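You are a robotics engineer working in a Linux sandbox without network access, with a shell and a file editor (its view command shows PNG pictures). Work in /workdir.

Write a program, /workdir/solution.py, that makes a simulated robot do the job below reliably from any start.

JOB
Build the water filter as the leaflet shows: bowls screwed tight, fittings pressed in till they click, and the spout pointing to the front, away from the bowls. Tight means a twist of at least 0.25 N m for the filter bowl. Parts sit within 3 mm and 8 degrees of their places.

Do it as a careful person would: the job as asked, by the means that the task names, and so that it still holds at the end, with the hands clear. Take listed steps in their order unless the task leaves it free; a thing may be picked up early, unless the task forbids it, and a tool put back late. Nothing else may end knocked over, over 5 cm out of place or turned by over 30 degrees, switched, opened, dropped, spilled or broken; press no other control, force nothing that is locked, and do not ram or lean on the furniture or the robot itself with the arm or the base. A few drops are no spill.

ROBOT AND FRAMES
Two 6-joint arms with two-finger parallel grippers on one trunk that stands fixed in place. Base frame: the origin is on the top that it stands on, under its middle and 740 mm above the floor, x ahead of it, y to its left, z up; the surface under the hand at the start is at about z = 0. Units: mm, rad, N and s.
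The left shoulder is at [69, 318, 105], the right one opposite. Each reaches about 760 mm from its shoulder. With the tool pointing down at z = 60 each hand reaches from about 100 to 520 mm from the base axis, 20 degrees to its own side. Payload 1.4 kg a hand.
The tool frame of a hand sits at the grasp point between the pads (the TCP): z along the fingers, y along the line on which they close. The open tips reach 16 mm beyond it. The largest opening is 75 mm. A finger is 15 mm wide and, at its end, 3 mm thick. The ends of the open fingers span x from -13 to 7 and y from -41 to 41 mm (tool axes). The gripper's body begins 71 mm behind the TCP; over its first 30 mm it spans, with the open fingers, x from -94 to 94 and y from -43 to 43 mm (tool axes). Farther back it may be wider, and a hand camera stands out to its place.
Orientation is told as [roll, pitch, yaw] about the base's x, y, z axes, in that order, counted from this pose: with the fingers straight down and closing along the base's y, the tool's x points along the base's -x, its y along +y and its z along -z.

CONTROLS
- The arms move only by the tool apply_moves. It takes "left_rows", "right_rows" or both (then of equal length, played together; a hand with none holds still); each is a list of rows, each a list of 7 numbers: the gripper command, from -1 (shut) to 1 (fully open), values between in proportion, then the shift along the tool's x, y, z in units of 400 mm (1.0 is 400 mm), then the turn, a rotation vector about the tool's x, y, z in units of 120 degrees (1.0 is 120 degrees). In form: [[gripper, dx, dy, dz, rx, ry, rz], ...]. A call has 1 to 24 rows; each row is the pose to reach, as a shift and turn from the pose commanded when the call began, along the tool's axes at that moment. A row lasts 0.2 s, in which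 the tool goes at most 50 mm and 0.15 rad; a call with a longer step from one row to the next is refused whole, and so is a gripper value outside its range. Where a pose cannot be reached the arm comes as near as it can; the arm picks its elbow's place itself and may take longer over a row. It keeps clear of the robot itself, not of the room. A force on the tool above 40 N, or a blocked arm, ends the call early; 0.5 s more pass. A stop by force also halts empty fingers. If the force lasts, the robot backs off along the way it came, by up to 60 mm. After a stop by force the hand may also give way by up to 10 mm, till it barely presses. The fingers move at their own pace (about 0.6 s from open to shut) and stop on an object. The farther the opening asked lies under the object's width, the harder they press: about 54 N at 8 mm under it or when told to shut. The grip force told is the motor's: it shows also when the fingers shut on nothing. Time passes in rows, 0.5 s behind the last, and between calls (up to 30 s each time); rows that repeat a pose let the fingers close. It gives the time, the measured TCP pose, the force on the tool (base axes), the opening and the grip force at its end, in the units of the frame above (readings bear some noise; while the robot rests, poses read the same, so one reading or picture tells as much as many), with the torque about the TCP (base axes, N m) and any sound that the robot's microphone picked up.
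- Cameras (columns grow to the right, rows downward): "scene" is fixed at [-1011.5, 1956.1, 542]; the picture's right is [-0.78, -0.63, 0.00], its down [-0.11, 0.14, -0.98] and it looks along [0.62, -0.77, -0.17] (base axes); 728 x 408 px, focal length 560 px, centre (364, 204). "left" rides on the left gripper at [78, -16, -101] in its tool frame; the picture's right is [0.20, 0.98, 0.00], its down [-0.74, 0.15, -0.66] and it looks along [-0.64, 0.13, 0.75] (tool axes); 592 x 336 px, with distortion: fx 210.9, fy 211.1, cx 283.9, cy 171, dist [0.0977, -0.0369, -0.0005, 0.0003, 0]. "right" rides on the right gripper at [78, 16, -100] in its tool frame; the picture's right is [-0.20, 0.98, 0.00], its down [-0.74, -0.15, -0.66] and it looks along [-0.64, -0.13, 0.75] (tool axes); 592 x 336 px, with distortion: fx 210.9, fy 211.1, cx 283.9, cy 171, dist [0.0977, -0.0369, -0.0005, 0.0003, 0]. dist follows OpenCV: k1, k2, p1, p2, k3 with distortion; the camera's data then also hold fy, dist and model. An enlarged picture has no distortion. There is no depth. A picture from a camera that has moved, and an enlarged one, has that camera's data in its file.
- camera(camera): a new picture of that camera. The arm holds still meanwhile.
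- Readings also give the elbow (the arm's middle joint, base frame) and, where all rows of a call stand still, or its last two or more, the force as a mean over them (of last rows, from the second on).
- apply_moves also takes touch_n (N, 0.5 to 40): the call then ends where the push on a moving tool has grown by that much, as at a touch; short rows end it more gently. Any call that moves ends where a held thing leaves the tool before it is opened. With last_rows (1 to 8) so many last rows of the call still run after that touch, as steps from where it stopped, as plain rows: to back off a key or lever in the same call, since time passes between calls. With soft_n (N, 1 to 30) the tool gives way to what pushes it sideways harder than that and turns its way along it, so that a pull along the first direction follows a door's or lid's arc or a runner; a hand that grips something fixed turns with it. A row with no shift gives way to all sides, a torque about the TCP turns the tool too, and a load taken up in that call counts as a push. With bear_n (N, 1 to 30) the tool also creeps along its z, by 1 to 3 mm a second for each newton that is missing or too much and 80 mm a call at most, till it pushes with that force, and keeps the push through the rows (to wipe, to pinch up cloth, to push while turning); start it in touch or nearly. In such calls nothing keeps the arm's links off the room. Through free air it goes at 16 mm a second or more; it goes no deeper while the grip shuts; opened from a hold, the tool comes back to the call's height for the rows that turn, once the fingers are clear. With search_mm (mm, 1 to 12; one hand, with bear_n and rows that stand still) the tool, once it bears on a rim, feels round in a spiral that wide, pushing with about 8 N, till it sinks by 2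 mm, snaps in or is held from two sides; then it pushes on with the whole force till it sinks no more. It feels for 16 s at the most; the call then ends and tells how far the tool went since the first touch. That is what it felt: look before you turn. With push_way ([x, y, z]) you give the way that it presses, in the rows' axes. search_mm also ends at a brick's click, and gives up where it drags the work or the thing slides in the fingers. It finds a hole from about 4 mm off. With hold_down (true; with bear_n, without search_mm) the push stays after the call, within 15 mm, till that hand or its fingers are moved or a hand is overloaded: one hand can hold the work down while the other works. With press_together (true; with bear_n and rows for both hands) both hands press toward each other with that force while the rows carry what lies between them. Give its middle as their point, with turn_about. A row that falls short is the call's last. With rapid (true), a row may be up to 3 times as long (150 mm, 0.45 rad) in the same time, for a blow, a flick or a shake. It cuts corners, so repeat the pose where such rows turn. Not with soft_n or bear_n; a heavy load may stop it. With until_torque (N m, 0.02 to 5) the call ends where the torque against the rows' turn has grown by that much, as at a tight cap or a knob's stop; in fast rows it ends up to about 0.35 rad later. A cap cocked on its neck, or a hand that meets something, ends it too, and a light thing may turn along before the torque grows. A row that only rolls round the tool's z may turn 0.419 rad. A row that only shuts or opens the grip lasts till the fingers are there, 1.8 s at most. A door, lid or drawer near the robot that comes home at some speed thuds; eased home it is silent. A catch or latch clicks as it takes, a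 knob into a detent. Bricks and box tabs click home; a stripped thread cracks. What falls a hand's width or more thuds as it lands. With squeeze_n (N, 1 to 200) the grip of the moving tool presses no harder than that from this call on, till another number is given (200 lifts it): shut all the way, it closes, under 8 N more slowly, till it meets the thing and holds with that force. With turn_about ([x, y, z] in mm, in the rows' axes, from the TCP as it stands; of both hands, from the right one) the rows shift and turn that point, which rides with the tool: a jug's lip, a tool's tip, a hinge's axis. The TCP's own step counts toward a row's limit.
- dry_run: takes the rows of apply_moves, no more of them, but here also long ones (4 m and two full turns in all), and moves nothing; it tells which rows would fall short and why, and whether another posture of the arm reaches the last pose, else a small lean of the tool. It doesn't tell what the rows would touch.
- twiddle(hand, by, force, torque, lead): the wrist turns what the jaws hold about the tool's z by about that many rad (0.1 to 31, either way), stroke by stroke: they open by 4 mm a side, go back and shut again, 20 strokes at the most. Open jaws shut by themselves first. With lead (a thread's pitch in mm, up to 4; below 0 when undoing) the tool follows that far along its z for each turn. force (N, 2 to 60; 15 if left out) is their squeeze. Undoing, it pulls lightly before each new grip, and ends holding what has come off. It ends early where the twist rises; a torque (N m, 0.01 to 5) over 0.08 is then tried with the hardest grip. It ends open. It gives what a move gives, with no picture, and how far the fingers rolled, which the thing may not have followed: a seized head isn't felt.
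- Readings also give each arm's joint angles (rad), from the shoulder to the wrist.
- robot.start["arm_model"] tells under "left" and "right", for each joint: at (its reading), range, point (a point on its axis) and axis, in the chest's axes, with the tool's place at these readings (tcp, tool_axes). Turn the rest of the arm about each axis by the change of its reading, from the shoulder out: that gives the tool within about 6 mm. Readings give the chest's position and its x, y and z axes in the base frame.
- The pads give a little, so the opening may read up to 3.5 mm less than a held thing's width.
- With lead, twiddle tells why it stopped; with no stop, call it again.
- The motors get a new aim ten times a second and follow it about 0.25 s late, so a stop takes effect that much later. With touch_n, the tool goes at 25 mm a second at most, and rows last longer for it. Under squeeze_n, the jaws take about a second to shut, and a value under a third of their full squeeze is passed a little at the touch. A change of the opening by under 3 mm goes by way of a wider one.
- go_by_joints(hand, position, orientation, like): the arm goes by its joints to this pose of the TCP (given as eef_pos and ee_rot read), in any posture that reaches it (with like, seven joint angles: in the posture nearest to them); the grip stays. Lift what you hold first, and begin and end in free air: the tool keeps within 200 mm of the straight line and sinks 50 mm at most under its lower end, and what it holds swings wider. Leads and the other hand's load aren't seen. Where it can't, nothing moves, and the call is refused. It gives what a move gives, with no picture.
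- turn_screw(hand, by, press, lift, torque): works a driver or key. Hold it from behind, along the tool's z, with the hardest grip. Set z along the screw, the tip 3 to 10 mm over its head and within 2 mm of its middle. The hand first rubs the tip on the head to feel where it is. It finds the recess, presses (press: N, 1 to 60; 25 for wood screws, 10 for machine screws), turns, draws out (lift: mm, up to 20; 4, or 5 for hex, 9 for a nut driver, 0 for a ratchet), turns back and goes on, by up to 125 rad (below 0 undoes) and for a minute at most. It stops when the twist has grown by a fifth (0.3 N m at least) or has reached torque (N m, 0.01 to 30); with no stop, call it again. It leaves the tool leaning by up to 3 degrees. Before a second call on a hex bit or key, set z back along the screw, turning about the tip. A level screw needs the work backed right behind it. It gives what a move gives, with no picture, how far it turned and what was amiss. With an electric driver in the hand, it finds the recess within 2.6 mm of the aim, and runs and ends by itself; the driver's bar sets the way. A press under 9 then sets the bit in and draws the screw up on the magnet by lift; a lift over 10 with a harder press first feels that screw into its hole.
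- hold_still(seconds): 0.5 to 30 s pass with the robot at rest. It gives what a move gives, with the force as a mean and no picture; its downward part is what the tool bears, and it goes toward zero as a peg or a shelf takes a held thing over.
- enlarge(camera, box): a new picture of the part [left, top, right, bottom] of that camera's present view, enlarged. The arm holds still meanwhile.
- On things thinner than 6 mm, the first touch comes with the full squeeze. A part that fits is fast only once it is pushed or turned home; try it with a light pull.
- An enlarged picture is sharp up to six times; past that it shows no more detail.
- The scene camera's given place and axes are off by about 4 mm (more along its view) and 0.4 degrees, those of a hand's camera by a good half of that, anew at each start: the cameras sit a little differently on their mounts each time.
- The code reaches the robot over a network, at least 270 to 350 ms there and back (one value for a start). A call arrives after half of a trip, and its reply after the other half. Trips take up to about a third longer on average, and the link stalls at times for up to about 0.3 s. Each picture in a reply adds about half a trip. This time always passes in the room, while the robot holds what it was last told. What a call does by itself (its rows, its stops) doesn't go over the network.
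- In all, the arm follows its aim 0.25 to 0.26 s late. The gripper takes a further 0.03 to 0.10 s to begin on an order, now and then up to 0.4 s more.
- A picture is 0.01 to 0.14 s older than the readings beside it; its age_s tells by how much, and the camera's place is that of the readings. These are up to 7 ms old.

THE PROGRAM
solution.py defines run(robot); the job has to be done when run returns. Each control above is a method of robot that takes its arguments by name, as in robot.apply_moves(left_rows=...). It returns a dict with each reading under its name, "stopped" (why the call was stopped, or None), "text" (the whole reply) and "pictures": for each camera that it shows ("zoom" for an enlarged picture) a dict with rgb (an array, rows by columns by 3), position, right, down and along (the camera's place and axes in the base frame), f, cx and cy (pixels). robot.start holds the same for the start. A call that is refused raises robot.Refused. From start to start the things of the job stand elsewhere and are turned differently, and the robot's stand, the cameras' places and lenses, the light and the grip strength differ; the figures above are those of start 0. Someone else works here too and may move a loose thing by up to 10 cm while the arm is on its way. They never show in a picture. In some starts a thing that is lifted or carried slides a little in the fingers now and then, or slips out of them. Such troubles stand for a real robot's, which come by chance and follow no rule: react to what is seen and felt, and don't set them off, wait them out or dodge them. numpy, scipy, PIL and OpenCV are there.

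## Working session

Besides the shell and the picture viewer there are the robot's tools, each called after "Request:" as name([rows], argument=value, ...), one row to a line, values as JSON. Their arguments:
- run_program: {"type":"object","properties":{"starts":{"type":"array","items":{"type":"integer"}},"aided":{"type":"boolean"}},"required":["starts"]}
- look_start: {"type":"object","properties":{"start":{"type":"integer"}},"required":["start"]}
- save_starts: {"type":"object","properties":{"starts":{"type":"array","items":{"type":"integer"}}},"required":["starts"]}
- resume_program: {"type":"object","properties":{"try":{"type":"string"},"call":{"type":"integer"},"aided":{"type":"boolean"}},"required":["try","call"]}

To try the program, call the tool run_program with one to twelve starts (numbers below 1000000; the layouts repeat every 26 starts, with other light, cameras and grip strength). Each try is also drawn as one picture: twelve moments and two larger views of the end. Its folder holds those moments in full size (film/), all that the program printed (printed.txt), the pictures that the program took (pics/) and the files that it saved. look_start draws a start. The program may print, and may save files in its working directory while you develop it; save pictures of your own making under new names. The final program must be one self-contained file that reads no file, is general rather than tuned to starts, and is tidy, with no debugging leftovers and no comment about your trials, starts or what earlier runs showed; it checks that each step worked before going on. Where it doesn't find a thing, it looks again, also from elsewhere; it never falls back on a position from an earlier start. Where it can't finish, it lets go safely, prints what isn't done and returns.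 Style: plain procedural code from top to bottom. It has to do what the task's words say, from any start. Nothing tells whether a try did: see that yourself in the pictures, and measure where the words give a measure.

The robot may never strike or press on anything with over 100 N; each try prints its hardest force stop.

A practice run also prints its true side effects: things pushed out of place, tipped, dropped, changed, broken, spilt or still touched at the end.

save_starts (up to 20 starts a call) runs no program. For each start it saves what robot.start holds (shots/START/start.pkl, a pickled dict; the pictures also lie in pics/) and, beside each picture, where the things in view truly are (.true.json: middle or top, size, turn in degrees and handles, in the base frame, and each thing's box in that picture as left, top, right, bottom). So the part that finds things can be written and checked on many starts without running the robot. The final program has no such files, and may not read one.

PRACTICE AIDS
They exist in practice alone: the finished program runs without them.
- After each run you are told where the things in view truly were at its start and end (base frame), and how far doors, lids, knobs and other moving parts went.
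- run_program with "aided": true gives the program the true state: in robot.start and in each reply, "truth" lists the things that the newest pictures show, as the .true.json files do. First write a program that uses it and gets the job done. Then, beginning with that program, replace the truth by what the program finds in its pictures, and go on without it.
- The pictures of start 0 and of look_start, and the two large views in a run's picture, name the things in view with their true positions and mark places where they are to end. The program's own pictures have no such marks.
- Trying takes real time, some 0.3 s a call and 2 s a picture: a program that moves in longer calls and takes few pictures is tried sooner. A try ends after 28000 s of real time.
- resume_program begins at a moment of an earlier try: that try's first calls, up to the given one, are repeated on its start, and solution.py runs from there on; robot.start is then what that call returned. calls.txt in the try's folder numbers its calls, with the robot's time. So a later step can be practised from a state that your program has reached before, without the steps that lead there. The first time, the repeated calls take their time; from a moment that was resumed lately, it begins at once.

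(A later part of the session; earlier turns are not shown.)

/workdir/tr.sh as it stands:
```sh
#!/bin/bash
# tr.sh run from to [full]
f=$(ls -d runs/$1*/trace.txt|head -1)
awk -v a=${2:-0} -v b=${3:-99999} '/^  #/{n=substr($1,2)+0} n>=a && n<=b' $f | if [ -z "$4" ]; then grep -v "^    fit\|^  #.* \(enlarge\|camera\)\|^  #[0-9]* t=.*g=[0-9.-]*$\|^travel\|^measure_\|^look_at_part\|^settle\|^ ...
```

```bash
cd /workdir
./tr.sh 037_start103 632 662 full | grep -v "^    fit\|^travel\|^settle" | cut -c1-150; echo; ./tr.sh 037_start92 562 596 full | grep -v "^    fit\|^travel\|^settle\|^recover\|^CHECK\|^bring" | cut -c1-170 | uniq
```

```text
  #632 r n=8 p=[321.5,179.9,142.2] F=[-1.7,-1.6,1.4] w=10.5
  #633 r n=3 p=[322.6,180.1,132.5] F=[-2.2,-3.9,-0.2] w=10.5
ENTER True [  0.7   0.1 -13.8]
  #634 r n=4 p=[324.5,177.3,132.5] F=[4,9,2.4] w=10.5 heard: snap
let_go right
  #635 r n=1 p=[323.6,178,132.2] F=[0,1.3,-0.8] w=10.5
  #636 r n=4 p=[323.5,178.1,132.3] F=[0.3,-0.7,-0.1] w=28.5
withdraw right
  #637 r n=8 p=[286.3,157,184.7] F=[1.2,0.5,-2.1] w=28.5
CHECKPOINT 637 spout chrome
PLAN spout chrome spout 0.50 left lean 43 z 96 from [318.8 184.9  35.7] station None
  #638 go_by r n=0 p=[286.2,157.1,185] F=[1.6,0.9,-1.2] w=28.5
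  #639 r n=4 p=[351.2,91.1,249.2] F=[0.8,1.8,-1.2] w=28.5
  #640 r n=24 p=[272.9,-560.7,366] F=[2,-0.6,3.7] w=28.5
  #641 r n=4 p=[263.7,-564.6,366.5] F=[1.6,-1.1,1.4] w=28.5
take left spout
  #642 l n=13 p=[346.3,221.1,236.6] F=[-0.4,1,1.2] w=29.2
  #643 l n=9 p=[283.3,175.5,176.9] F=[2,-1.3,1.7] w=29.2
look_at_part left spout 5
BEST spout 0.59 227 [-2.3,-0.8,-0.2,0.5,0.4,2.9]
  #645 l n=5 p=[301.7,182.8,148] F=[-0.8,-0.6,1.6] w=29.2
look_at_part left spout 2
BEST spout 0.61 225 [0.5,-0.6,-0.9,-0.9,0,-2.2]
  #647 l n=6 p=[319.3,194.1,125.3] F=[1.3,-4.5,0.5] w=29.2
  #648 l n=4 p=[319.6,193.8,125.3] F=[0.8,-3.9,2.3] w=10.5
AT [0.2,-0.4,0.1,0.1,-0,28.4] seat off [-0.8,-1.8,-0.9]
  #651 l n=24 p=[316.3,193.5,122.5] F=[-1.9,-13.6,5.3] w=10.9
  #652 l n=12 p=[308.9,195.1,121.6] F=[-7.3,-14.6,7.8] w=13.7
LAG [2,-1,2,-5,-3,-6]
let_go left
  #653 l n=1 p=[308.7,196.2,122.1] F=[-2.7,-7.7,1] w=13.3
  #654 l n=4 p=[307.2,195.6,121.5] F=[-2.7,-0.6,-1] w=28.9
withdraw left
  #655 l n=8 p=[266.1,190.3,173.4] F=[1.5,1.8,-2.7] w=28.9
check_seated left spout
look_around 50 2
  #656 go_by l n=0 p=[266.1,190.2,173.6] F=[1,0.2,-1.5] w=28.9
  #657 l n=22 p=[264.5,210.6,227.7] F=[1.8,1.4,-2.3] w=28.9
  #659 l n=24 p=[328.3,198.8,235.7] F=[-3.4,0.2,-2.5] w=28.9
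  #660 l n=10 p=[378,215.9,260.2] F=[-2.8,0.2,-3.6] w=28.9
BEST spout 0.29 316 [-2.4,-3.1,2.3,0.1,1.3,2]
PRINT spout: in place
  #662 l n=18 p=[259.9,560.7,360.4] F=[0.9,-0.7,-1.2] w=28.9
PRINT the water filter is built
END 1582.8

  #562 r n=8 p=[427.8,111.7,335.4] F=[-0.4,-0.7,-4] w=52.5
  #563 r n=9 p=[472.5,111.8,224.9] F=[-0.6,0.3,0.5] w=52.5
line_up right 98.49999999999999
AT [1.2,-1.4,112.9,0.2,0.2,130.3] seat off [0.5,0.6,-2.2]
  #566 r n=7 p=[469.5,115.5,217.9] F=[1,0.1,1.4] w=52.5
  #567 r n=8 p=[468.8,115,214] F=[1.2,-0.1,2.3] w=52.5
  #568 r n=8 p=[470.7,115.7,217.1] F=[1,0.2,2.5] w=52.5
  #569 r n=8 p=[473.3,116.3,203.4] F=[-2.3,-2.7,0.1] w=52.5
ENTER True [-0.8  0.2 -7.4]
line_up right 13.5
  #570 r n=12 p=[470,115.2,137.9] F=[0.4,0.1,1.5] w=52.5
AT [7,-2.5,22.2,0.2,0.8,134.1] seat off [-0.3,-0.2,0.2]
  #573 r n=7 p=[472.9,120.6,132] F=[0.8,-0.1,2.3] w=52.5
  #574 r n=8 p=[473.1,121.2,133.2] F=[1.6,-0.5,1.9] w=52.5
  #575 r n=7 p=[472.8,121.6,133.5] F=[0.5,-0.7,2.4] w=52.5
  #576 r n=8 p=[474,121.5,125.9] F=[-2.5,-1.2,1.9] w=52.5
ENTER True [ 0.3 -0.  -3.6]
screw_on right
RANGE [-50.  70.]
  #577 r n=11 p=[474.6,119.1,126] F=[-2.7,-8.7,0.8] w=52.5
LAG [1,2,-1,3,1,-1]
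TURN 0.87 of 0.87 twist 0.10 [2.2 3.1 0.9] z 48.4
  #578 r n=1 p=[475.3,118.5,127.1] F=[-0.2,2.2,0] w=52.5
  #579 r n=4 p=[475.8,118.9,127.7] F=[0.5,0.3,-0.4] w=73.3
  #580 go_by r n=0 p=[475.8,119,127.8] F=[-0.1,-2.6,-1.8] w=73.3
  #581 r n=21 p=[480,122.4,131.2] F=[-10.2,-3.1,-2.2] w=73.3
  #582 r n=7 p=[471.4,124.8,133.7] F=[10.3,2.7,2.3] w=73.3
  #583 r n=4 p=[471.3,125.2,133.8] F=[4.3,1.2,0.2] w=51.8
  #584 r n=24 p=[479.7,112.7,124.9] F=[1.1,5.6,3.6] w=51.8 stopped in row 23 (right hand): the torque grew by the amount asked
TURN 2.07 of 2.09 twist -0.06 [8.5 9.4 0.4] z 48.0
  #585 r n=3 p=[478.5,113.6,124.8] F=[-1.7,-12.1,-0.2] w=51.8
LAG [1,3,-5,5,0,-3]
TURN 0.04 of 0.04 twist 0.05 [7.5 8.2 0.2] z 48.0
  #586 r n=3 p=[478.3,113.1,124.8] F=[-2.5,-12,0.5] w=51.8
LAG [1,4,-7,6,0,-3]
TURN 0.04 of 0.04 twist 0.02 [ 8.   8.1 -0.1] z 48.0
PRINT trouble: a pose is out of the right arm's reach
withdraw right
  #587 r n=4 p=[482.5,111.5,125.7] F=[-3.2,-2.8,-0.5] w=51.8
LAG [0,4,-11,8,0,1]
  #588 r n=3 p=[482.5,110.8,125.3] F=[0.8,6.4,3.2] w=51.8
PRINT trouble: the right arm ended short of its goal: it lags far behind
  #589 go_by r n=0 p=[482.5,111.1,125.2] F=[-0.9,-2.9,0.1] w=51.8
PRINT trouble: no clear way for the right arm
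withdraw right
  #590 r n=3 p=[483,110.6,125.2] F=[-4.7,-10,0] w=51.8
put_aside right
lay_down right
PRINT trouble: no clear way for the right arm
withdraw right
put_aside right
lay_down right
PRINT trouble: no clear way for the right arm
withdraw right
put_aside right
lay_down right
PRINT trouble: no clear way for the right arm
withdraw right
put_aside right
lay_down right
PRINT trouble: no clear way for the right arm
withdraw right
put_aside right
lay_down right
PRINT trouble: no clear way for the right arm
withdraw right
put_aside right
lay_down right
PRINT trouble: no clear way for the right arm
withdraw right
put_aside right
lay_down right
PRINT trouble: no clear way for the right arm
withdraw right
put_aside right
lay_down right
PRINT trouble: no clear way for the right arm
withdraw right
put_aside right
lay_down right
  #591 r n=24 p=[437.8,100.8,131.2] F=[-7,-15.4,-6.4] w=51.8 stops so far: 1 stopped in row 9 (right hand): the arm was blocked
PRINT trouble: the right arm ended short of its goal: stopped in row 9 (right hand): the arm was blocked
withdraw right
  #592 r n=8 p=[442.9,106,142.8] F=[-2.9,-5.7,-15.6] w=51.4 stops so far: 1
LAG [0,-5,-1,0,-1,3]
  #593 r n=4 p=[441,106.2,141.7] F=[-1.9,-7,-11.3] w=51.4 right hand out of reach,approached as far as the arm can: row 1 (row 1: the arm can't take that pose from this p
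PRINT trouble: the right arm ended short of its goal: it lags far behind
put_aside right
lay_down right
  #594 go_by r n=0 p=[443.2,100.3,130.1] F=[2.1,-0.5,-5.4] w=51.8 stops so far: 1
  #595 r n=24 p=[145.8,52.1,222.7] F=[2.8,3.1,0.7] w=51.8 stops so far: 1
  #596 r n=1 p=[139.9,47.6,220.8] F=[1.9,3.1,0.4] w=51.8 stops so far: 1
```

```bash
cd /workdir; wc -l src/*.py; cat build.sh; cat src/a_head.py src/c_arm.py
```

```text
   89 src/a_head.py
   74 src/b_shapes.py
   96 src/c_arm.py
  161 src/d_clear.py
  206 src/e_move.py
  201 src/f_see.py
  200 src/g_survey.py
  313 src/h_find.py
  190 src/i_plan.py
  251 src/j_work.py
   74 src/k_screw.py
  229 src/z_run.py
 2084 total
#!/bin/bash
cd /workdir; cat src/*.py "$@" > solution.py; python3 -c "import solution"
"""Builds the water filter as its leaflet shows.

Order: nipple and knobs, seal rings, cartridges, bowls, spout. The arms first calibrate themselves on
the filter base, whose shape is known. All places are then measured with the hand cameras, by fitting
the outlines of the parts to the pictures. Units: mm, rad, N. Poses are 4 x 4 matrices.
"""
import itertools

import cv2
import numpy as np
from scipy import ndimage
from scipy.sparse.csgraph import dijkstra
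from scipy.spatial import KDTree
from scipy.spatial.transform import Rotation

DEG = np.pi / 180
SIDE = {"left": 1, "right": -1}
ARMS = {}
WORLD = {}
RANDOM = np.random.default_rng(0)


class Trouble(Exception):
    """A step didn't work."""


def first(items):
    return items[0]


# ---------------------------------------------------------------- poses

def pose(turn=np.eye(3), place=(0, 0, 0)):
    turn, place = np.asarray(turn, float), np.asarray(place, float)
    out = np.zeros(np.broadcast_shapes(turn.shape[:-2], place.shape[:-1]) + (4, 4))
    out[..., :3, :3], out[..., :3, 3], out[..., 3, 3] = turn, place, 1
    return out


def shift(x, y, z):
    return pose(place=np.stack(np.broadcast_arrays(x, y, z), -1))


def about(axis, angle):
    """Turn about the x, y or z axis (0, 1, 2)."""
    i, j = (axis + 1) % 3, (axis + 2) % 3
    out = np.zeros(np.shape(angle) + (4, 4)) + np.eye(4)
    out[..., i, i] = out[..., j, j] = np.cos(angle)
    out[..., j, i], out[..., i, j] = np.sin(angle), -np.sin(angle)
    return out


def inv(frame):
    return np.linalg.inv(frame)


def place(frame, points):
    return np.asarray(points) @ np.swapaxes(frame[..., :3, :3], -1, -2) + (
        frame[..., None, :3, 3] if frame.ndim > 2 else frame[:3, 3])


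def from_six(six):
    return pose(cv2.Rodrigues(np.array(six[3:], float))[0], six[:3])


def to_six(frame):
    return np.r_[frame[:3, 3], Rotation.from_matrix(frame[:3, :3]).as_rotvec()]


def unit(vector):
    return vector / np.linalg.norm(vector, axis=-1, keepdims=True)


def frame_along(start, end):
    """A frame at start whose z points to end."""
    z = unit(np.subtract(end, start, dtype=float))
    x = unit(np.cross(np.eye(3)[np.abs(z).argmin()], z))
    return pose(np.stack([x, np.cross(z, x), z], 1), start)


def spin_of(frame):
    """A pose's turn about z."""
    return np.arctan2(frame[1, 0] - frame[0, 1], frame[0, 0] + frame[1, 1])


def on_table(frame):
    return shift(*frame[:2, 3], 0) @ about(2, spin_of(frame))


# ---------------------------------------------------------------- the arms' geometry
# Joint angles: base, shoulder, elbow, wrist pitch, wrist swing, roll; signed alike for both arms.

LOW = np.array([-2.4, -1.535, 0.40, -1.535, -1.535, -2.059])
HIGH = np.array([2.4, 2.059, 3.0, 1.535, 1.535, 2.059])
MIDDLE = np.array([0, 0.5, 1.3, 1.0, 0, 0])
HOME = np.array([0, 0.44, 1.29, 1.42, 0, 0])
STIFFNESS = np.array([80, 80, 80, 10, 10, 10]) * 1000.0
FRICTION = np.array([0.42, 0.25, 0.92, 0.8, 0.62, 0.68]) * DEG
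LEAST_MOVE = np.array([0.4, 0.6, 0.6, 0.9, 0.9, 0.9]) * DEG
BASE_PLAY = 0.18 * DEG
DOWN = about(1, np.pi)
FULL_OPENING = 75.0


def links(hand, q):
    """The frame of each joint and, last, of the tool."""
    q = np.moveaxis(np.asarray(q), -1, 0)
    base = shift(60, 300 * SIDE[hand], 105) @ about(2, q[0])
    shoulder = base @ shift(20, 0, 0) @ about(1, q[1])
    elbow = shoulder @ shift(0, 0, 264) @ about(1, q[2] - np.pi / 2)
    pitch = elbow @ shift(245, 0, 60) @ about(1, q[3] - np.pi / 2)
    swing = pitch @ shift(0, 0, -74) @ about(0, q[4])
    roll = swing @ about(2, q[5])
    return base, shoulder, elbow, pitch, swing, roll, roll @ DOWN @ shift(44, 0, 166.3)


def solve_joints(hand, tool):
    """Joint angles for a tool pose; NaN where the arm is too short."""
    wrist = tool @ shift(-44, 0, -166.3)
    x, y, z = np.moveaxis(wrist[..., :3, 3] - [60, 300 * SIDE[hand], 105], -1, 0)
    heading = np.arctan2(y, x)
    m = about(2, -heading) @ tool @ DOWN
    pitch = np.arctan2(m[..., 0, 2], m[..., 2, 2])
    out, up = np.hypot(x, y) - 20 + 74 * np.sin(pitch), z + 74 * np.cos(pitch)
    forearm = np.hypot(245, 60)
    cosine = (out ** 2 + up ** 2 - 264 ** 2 - forearm ** 2) / (2 * 264 * forearm)
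    bend = np.arccos(np.where(np.abs(cosine) <= 1, cosine, np.nan))
    shoulder = np.arctan2(out, up) - np.arctan2(forearm * np.sin(bend), 264 + forearm * cosine)
    elbow = bend + np.arctan2(60, 245)
    return np.stack([heading, shoulder, elbow, pitch + np.pi - shoulder - elbow,
                     -np.arcsin(np.clip(m[..., 1, 2], -1, 1)), np.arctan2(m[..., 1, 0], m[..., 1, 1])], -1)


def jacobian(hand, q, point):
    """How a point that rides with the tool moves, and how the tool turns, for each joint."""
    frames = links(hand, q)
    axes = np.array([frame[:3, axis] for frame, axis in zip(frames, (2, 1, 1, 1, 0, 2))])
    return np.vstack([np.cross(axes, [point - frame[:3, 3] for frame in frames[:6]]).T, axes.T])


# The readings are not the truth. Each arm's error is: joint offsets, joint gains, a shift and turn of
# its foot, a shift and turn of its camera. Plans are made in true terms, orders in the readings' terms.
ERROR_SPREAD = np.r_[[2.5 * DEG] * 6, [0.01] * 6, [15] * 3, [0.2 * DEG] * 3, [2.5] * 3, [0.25 * DEG] * 3]


def true_joints(error, read):
    return read + error[:6] + error[6:12] * (read - MIDDLE)


def read_joints(hand, q):
    error = ARMS[hand]["error"]
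    return (q - error[:6] + error[6:12] * MIDDLE) / (1 + error[6:12])


def foot(hand):
    return from_six(ARMS[hand]["error"][12:18])


def camera_mount(hand):
    return from_six(ARMS[hand]["error"][18:]) @ ARMS[hand]["mount"]


def tool_at(hand, q):
    return foot(hand) @ links(hand, q)[-1]


def joints_for(hand, tool):
    return solve_joints(hand, inv(foot(hand)) @ tool)


def joints_now(hand):
    arm = ARMS[hand]
    return true_joints(arm["error"], arm["read"] + arm["play"])


def tool_now(hand):
    return tool_at(hand, joints_now(hand))


def joint_room(hand, q):
    """Distance to the nearest joint limit; negative where the pose is out of reach."""
    read = read_joints(hand, q)
    return np.nan_to_num(np.minimum(read - LOW, HIGH - read).min(-1), nan=-1.0)
```

```bash
cd /workdir; cat src/j_work.py src/k_screw.py
```

```text
# ---------------------------------------------------------------- taking a part

NEARBY = np.array([(0, 0), (1, 0), (-1, 0), (0, 1), (0, -1), (1, 1), (-1, -1), (1, -1), (-1, 1)])
# How a held part may have moved in the fingers: along its axis, and about the closing line.
SMALL_SLIDES = [(0, 0), (1.5, 0), (-1.5, 0), (0, 0.11), (0, -0.11), (0, 0.22), (0, -0.22)]
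LARGE_SLIDES = [*itertools.product((8, -8), (0, 0.17, -0.17)), (16, 0), (-16, 0), (0, 0.36), (0, -0.36)]


def extent(kind, frame, margin=0):
    """Points all round a part."""
    balls = part_balls(kind, frame)
    return (balls[:, None, :3] + (balls[:, None, 3:] + margin) * np.vstack([np.eye(3), -np.eye(3)])).reshape(-1, 3)


def forget(part):
    WORLD["loose"] = [other for other in WORLD["loose"] if other is not part]
    WORLD["last_spot"] = middle_of(part["kind"], part["pose"])


def look_at_part(hand, part, search):
    """Measures a loose part's pose from close by."""
    kind, expected = part["kind"], part["pose"]
    view, hiders = take_view(hand, extent(kind, expected, 3 * search)), solid_things(part)
    nearby, doubt = shift(*(2 * search * NEARBY.T), 0), (5, 5, 2, 0.02, 0.02, 0.1)
    result = best_fit([view], kind, nearby @ expected, doubt, search, hiders)
    if result["count"] < 25:
        return
    if kind in ("knob", "nipple", "bowl") and result["score"] < 0.6:
        reverse = best_fit([view], kind, nearby @ upended(kind, expected), doubt, search, hiders)
        if reverse["score"] > max(result["score"] + 0.1, 0.45):
            part["pose"] = reverse["pose"]
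            raise Trouble(f"the {kind} is the other way round")
    if result["score"] < (0.3 if kind == "spout" else 0.38):
        forget(part)
        WORLD["doubted"].append(WORLD["last_spot"])
        raise Trouble(f"the {kind} isn't where it was seen")
    part["pose"] = result["pose"]


def is_holding(hand):
    return ARMS[hand]["width"] > 0.5 * WIDTH[ARMS[hand]["held"]["kind"]]


def centred(in_hand):
    """The fingers bring a part's axis into the plane midway between them."""
    axis = in_hand[:3, 2]
    pinch = in_hand[:3, 3] - axis * (axis @ in_hand[:3, 3])
    turn = Rotation.from_rotvec(np.cross(axis, unit(axis * [1, 0, 1]))).as_matrix()
    return pose(turn, pinch * [1, 0, 1]) @ pose(place=-pinch) @ in_hand


def take(hand, part, grasp):
    """Closes the fingers on a loose part."""
    arm, kind = ARMS[hand], part["kind"]
    travel(hand, reachable(hand, part["pose"] @ grasp @ shift(0, 0, -BACK_OFF)), WIDTH[kind] + GAP)
    look_at_part(hand, part, 5)
    glide(hand, part["pose"] @ grasp @ shift(0, 0, -32))
    look_at_part(hand, part, 2)
    goal = part["pose"] @ grasp
    glide(hand, goal, 8)
    settle(hand, goal, -14 * goal[:3, 2], 1.8, most=9)
    if np.linalg.norm(miss(hand, goal, (0, 0, 8))) > 7:
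        WORLD["shunned"].append((hand, joints_now(hand)))
        raise Trouble(f"the fingers don't get round the {kind}")
    in_hand = centred(inv(tool_now(hand)) @ part["pose"])
    set_opening(hand, 0)
    forget(part)
    if abs(arm["width"] - WIDTH[kind] + 1) > 4.5:
        set_opening(hand, WIDTH[kind] + GAP)
        raise Trouble(f"the fingers missed the {kind}")
    arm["held"] = dict(part, in_hand=in_hand, tries=0)


def load_pose(hand):
    return tool_now(hand) @ ARMS[hand]["held"]["in_hand"]


def measure_load(hand, view):
    """Measures how the held part sits in the fingers. It may have slid or swung between them."""
    held = ARMS[hand]["held"]
    kind, tool, best = held["kind"], view_camera(view) @ inv(camera_mount(hand)), None
    if not is_holding(hand):
        raise Trouble(f"the {kind} has left the fingers")
    doubt = (2, 1, 2, 0.04, 0.06, 0.04) if kind == "spout" else (2, 1, 2, 0.015, 0.06, 0.015)
    for number, (along, swing) in enumerate(SMALL_SLIDES + LARGE_SLIDES):
        in_hand = shift(*(along * held["in_hand"][:3, 2])) @ about(1, swing) @ centred(held["in_hand"])
        for reach in (3, 1.2):
            result = fit([view], moved(in_hand, SHAPES[kind]), tool, doubt, reach)
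            in_hand = inv(tool) @ result["pose"] @ in_hand
        if best is None or result["score"] > best[0] + 0.03:
            best = result["score"], in_hand
        if number >= len(SMALL_SLIDES) - 1 and best[0] > 0.62:
            break
    if best[0] > 0.3:
        held["in_hand"] = best[1]


def lift(hand):
    glide(hand, shift(0, 0, 30) @ tool_now(hand), 8)
    measure_load(hand, take_view(hand, extent(ARMS[hand]["held"]["kind"], load_pose(hand), 6)))


# ---------------------------------------------------------------- placing a part

def measure_seat(views, seat, hiders):
    """Where a seat is, as an arm sees it in its present posture."""
    shape, best = moved(inv(seat), assembly()), None
    for frame in WORLD["base"] @ seat @ shift(*(9 * NEARBY.T), 0):
        for reach in (4, 1.5):
            result = fit(views, shape, frame, (4, 4, 3, 0.01, 0.01, 0.02), reach, hiders)
            frame = result["pose"]
        if best is None or result["score"] > best["score"] + 0.04:
            best = result
        if best["score"] > 0.56:
            break
    if best["score"] < 0.3:
        WORLD["base_moved"] = True
        raise Trouble("the base isn't where it was seen")
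    base, ends = on_table(best["pose"] @ inv(seat)), [(-155, 0, 0), (155, 0, 0)]
    if np.linalg.norm(place(base, ends) - place(WORLD["base"], ends), axis=1).max() > 7:
        WORLD["base"] = base
    return best["pose"]


def look_at_work(hand, seat):
    """Measures the held part and its seat in the same pictures. Gives the seat's pose."""
    kind = ARMS[hand]["held"]["kind"]
    near = np.vstack([extent(kind, load_pose(hand)), extent(kind, WORLD["base"] @ seat)])
    views = [take_view(hand), take_view(hand, near)]
    measure_load(hand, views[1])
    return measure_seat(views, seat, part_rods(kind, load_pose(hand)))


def tool_for(hand, frame):
    """The tool pose that puts the held part at a pose; a round part keeps its spin."""
    held = ARMS[hand]["held"]
    spin = 0 if held["kind"] == "spout" else spin_of(inv(frame) @ load_pose(hand))
    return frame @ about(2, spin) @ inv(held["in_hand"])


def offset_from(hand, frame):
    """Where the held part is in a frame."""
    return (inv(frame) @ load_pose(hand))[:3, 3]


def push(hand, goal, point, force):
    """Aims at a tool pose while pressing down at a point."""
    q = reachable(hand, goal)
    follow(hand, [q], jacobian(hand, q, point).T @ [0, 0, -force, 0, 0, 0], rest=3, learn=0)


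def bring_over(hand, target, rise):
    """Carries the held part to above a pose."""
    held = ARMS[hand]["held"]
    kind = held["kind"]
    park(other_hand(hand))
    tools = target @ about(2, np.zeros(1) if kind == "spout" else SPINS) @ inv(held["in_hand"])
    worth = rate(hand, kind, tools, rise, station_obstacles(hand, held, target))
    if not worth.any():
        held["tries"] = HELD_TRIES
        raise Trouble(f"the {kind} can't be placed as it is held")
    room = np.mean([ndimage.minimum_filter1d(worth, size, mode="wrap") for size in (1, 3, 5)], 0)
    travel(hand, reachable(hand, shift(0, 0, rise + 5) @ tools[room.argmax()]))


def enter(hand, mouth):
    """Lines the held part up over an opening and dips it in, with the shoulder alone: the other joints then
    stay where they are. Tells whether it went in."""
    held = ARMS[hand]["held"]
    q = reachable(hand, tool_for(hand, mouth))
    down = np.eye(6)[1] / -jacobian(hand, q, mouth[:3, 3])[2, 1]
    settle(hand, tool_at(hand, q - 5 * down), (0, 0, 8), (0.9, 0.9, 2.5), held["in_hand"][:3, 3])
    depth = {"bowl": 2.5, "spout": 6.5}.get(held["kind"], 4)
    path = joints_now(hand) + np.outer(np.linspace(0, offset_from(hand, mouth)[2] + max(8, depth + 4), 7)[1:], down)
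    for extra in (0, 900, 1800):
        follow(hand, path[-1:] if extra else path, extra * unit(down), learn=0)
        if offset_from(hand, mouth)[2] < -depth:
            return True
    return False


def line_up(hand, seat, height):
    """Starts the held part into an opening at a height over its seat, and gives the seat's pose. If it
    doesn't go in, it is tried to the sides, most of all along the line of sight, where pictures tell least."""
    frame = WORLD["base"] @ seat
    for towards, across in ((0, 0), (0, 0), (2.2, 0), (-2.2, 0), (0, 1.8), (0, -1.8), (4.4, 0), (-4.4, 0)):
        for _ in range(3):
            hover = tool_for(hand, frame @ shift(0, 0, height + 9))
            if np.linalg.norm(miss(hand, hover, ARMS[hand]["held"]["in_hand"][:3, 3])) > 5:
                glide(hand, hover, 7)
            frame = look_at_work(hand, seat)
            now = inv(frame @ shift(0, 0, height + 9)) @ load_pose(hand)
            if np.linalg.norm(now[:3, 3]) < 8 and now[2, 2] > np.cos(5 * DEG):
                break
        x, y, _ = (inv(frame) @ tool_now(hand) @ camera_mount(hand))[:3, 3]
        if enter(hand, frame @ pose(place=place(about(2, np.arctan2(y, x)), (towards, across, height)))):
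            return frame
        glide(hand, shift(0, 0, 9) @ tool_now(hand), 4)
    raise Trouble(f"the {ARMS[hand]['held']['kind']} doesn't go in")


def lower(hand, frame, height):
    """Lowers a part that has entered its seat, straight down. Gives the tool's goal."""
    goal = tool_for(hand, frame @ shift(*np.minimum(offset_from(hand, frame), (np.inf, np.inf, height))))
    glide(hand, goal, 3, learn=0)
    return goal


def press_in(hand, frame):
    """Presses a fitting into its port, harder each time, till it clicks."""
    goal = lower(hand, frame, 0)
    for force in (5, 9, 13, 18, 24):
        if not WORLD["clicked"]:
            push(hand, goal, frame[:3, 3], force)


def let_go(hand, frame):
    """Releases the held part, which stays at about this pose, and draws the hand back."""
    arm = ARMS[hand]
    part = {"kind": arm["held"]["kind"], "colour": arm["held"]["colour"], "pose": frame}
    set_opening(hand, WIDTH[part["kind"]] + GAP)
    arm["held"] = None
    WORLD["loose"].append(part)
    withdraw(hand, tool_now(hand) @ shift(0, 0, -BACK_OFF))
    return part


def withdraw(hand, goal):
    """Moves straight towards a pose, as far as the arm reaches."""
    q = joints_for(hand, straight(tool_now(hand), goal))
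    smooth = np.abs(np.diff(q, axis=0, prepend=[joints_now(hand)])).max(1) < 0.4
    count = np.cumprod((joint_room(hand, q) > -0.05) & smooth).sum()
    if count:
        follow(hand, q[:count])


def lay_down(hand, station):
    """Puts the held part down: on the table, or loosely into a port."""
    kind = ARMS[hand]["held"]["kind"]
    bring_over(hand, station, 25)
    if kind == "spout" and station[2, 3] > DECK:
        lower(hand, line_up(hand, inv(WORLD["base"]) @ station, ENTRY[kind]), 4)
    else:
        measure_load(hand, take_view(hand, extent(kind, load_pose(hand), 6)))
        glide(hand, tool_for(hand, shift(0, 0, 8) @ station))
        goal = tool_for(hand, station)
        glide(hand, goal, 3, learn=0)
        push(hand, goal, middle_of(kind, station), 2)
    let_go(hand, station)


# ---------------------------------------------------------------- screwing a bowl on

PITCH = 3.0
# The reading at which a bowl is tight. It includes up to 0.2 N m of the arm's own friction.
TIGHT = 0.65


def twist(hand, frame):
    """The torque with which the hand turns clockwise about a seat's axis."""
    arm = ARMS[hand]
    return arm["moment"][2] + np.cross((tool_now(hand) - frame)[:3, 3], arm["force"])[2] / 1000


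def stroke_range(hand, frame, grip, spin):
    """The least and the greatest spin, on either side of the present one, that the hand has room for."""
    spins = spin + np.arange(-150, 151, 10) * DEG
    obstacles = station_obstacles(hand, ARMS[hand]["held"], frame)
    worth = rate(hand, "bowl", frame @ shift(0, 0, 4) @ about(2, spins) @ grip, 0, obstacles)
    for least in (0.3, 0.15, 0):
        labels = ndimage.label((worth > least) | (spins == spin))[0]
        free = spins[labels == labels[len(spins) // 2]]
        if np.ptp(free) > 1:
            break
    if np.ptp(free) < 0.3:
        raise Trouble("there is no room to turn the bowl")
    return free[0], free[-1]


def turn_bowl(hand, frame, grip, start, end, step, force=0, **options):
    """Turns the hand about a bowl's axis, bearing down with a force. Gives the spin that it has reached."""
    spins = np.linspace(start, end, int(abs(end - start) / step + 0.99) + 1)[1:]
    path = reachable(hand, frame @ about(2, spins) @ grip)
    down = jacobian(hand, path[len(path) // 2], frame[:3, 3]).T @ [0, 0, -force, 0, 0, 0]
    try:
        follow(hand, path, down, learn=0, **options)
    except Trouble:
        if not options or not is_holding(hand):
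            raise
        return start + spin_of(inv(frame @ about(2, start)) @ tool_now(hand) @ inv(grip))
    return end


def screw_on(hand, frame):
    """Screws the held bowl down, stroke by stroke, till it is tight."""
    now = inv(frame) @ load_pose(hand)
    height, spin = now[2, 3], spin_of(now)
    grip = inv(frame @ shift(0, 0, height) @ about(2, spin)) @ tool_now(hand)
    ARMS[hand]["held"]["in_hand"] = inv(grip)
    low, high = stroke_range(hand, frame, grip, spin)
    turned = 0.0
    while turned < 28:
        above = max(min(height, 9.5) - PITCH * turned / (2 * np.pi), 0)
        level = frame @ shift(0, 0, above)
        if spin < low + 0.15:
            set_opening(hand, FULL_OPENING - 2)
            renew_order(hand)
            follow(hand, reachable(hand, level @ about(2, np.linspace(spin, high, 18)[1:]) @ grip))
            settle(hand, level @ about(2, high) @ grip, (0, 0, 6), (3, 3, 5), tries=3)
            set_opening(hand, 0)
            spin = high
        if not is_holding(hand):
            raise Trouble("the bowl has left the fingers")
        start = spin
        step = 0.1 if turned + spin - low < 14 else 0.05 if turned + spin - low < 18 else 0.03
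        spin = turn_bowl(hand, level, grip, spin, low, step, 2.5 if turned < 3 else 0, until_torque=0.3)
        for _ in range(6 if spin != low or twist(hand, frame) > 0.33 else 0):
            if twist(hand, frame) < TIGHT and spin > low - 0.1:
                spin = turn_bowl(hand, level, grip, spin, spin - 0.04, 0.04)
        if twist(hand, frame) >= TIGHT:
            return
        turned += max(start - spin, 0.2)
    raise Trouble("the bowl doesn't get tight")
```

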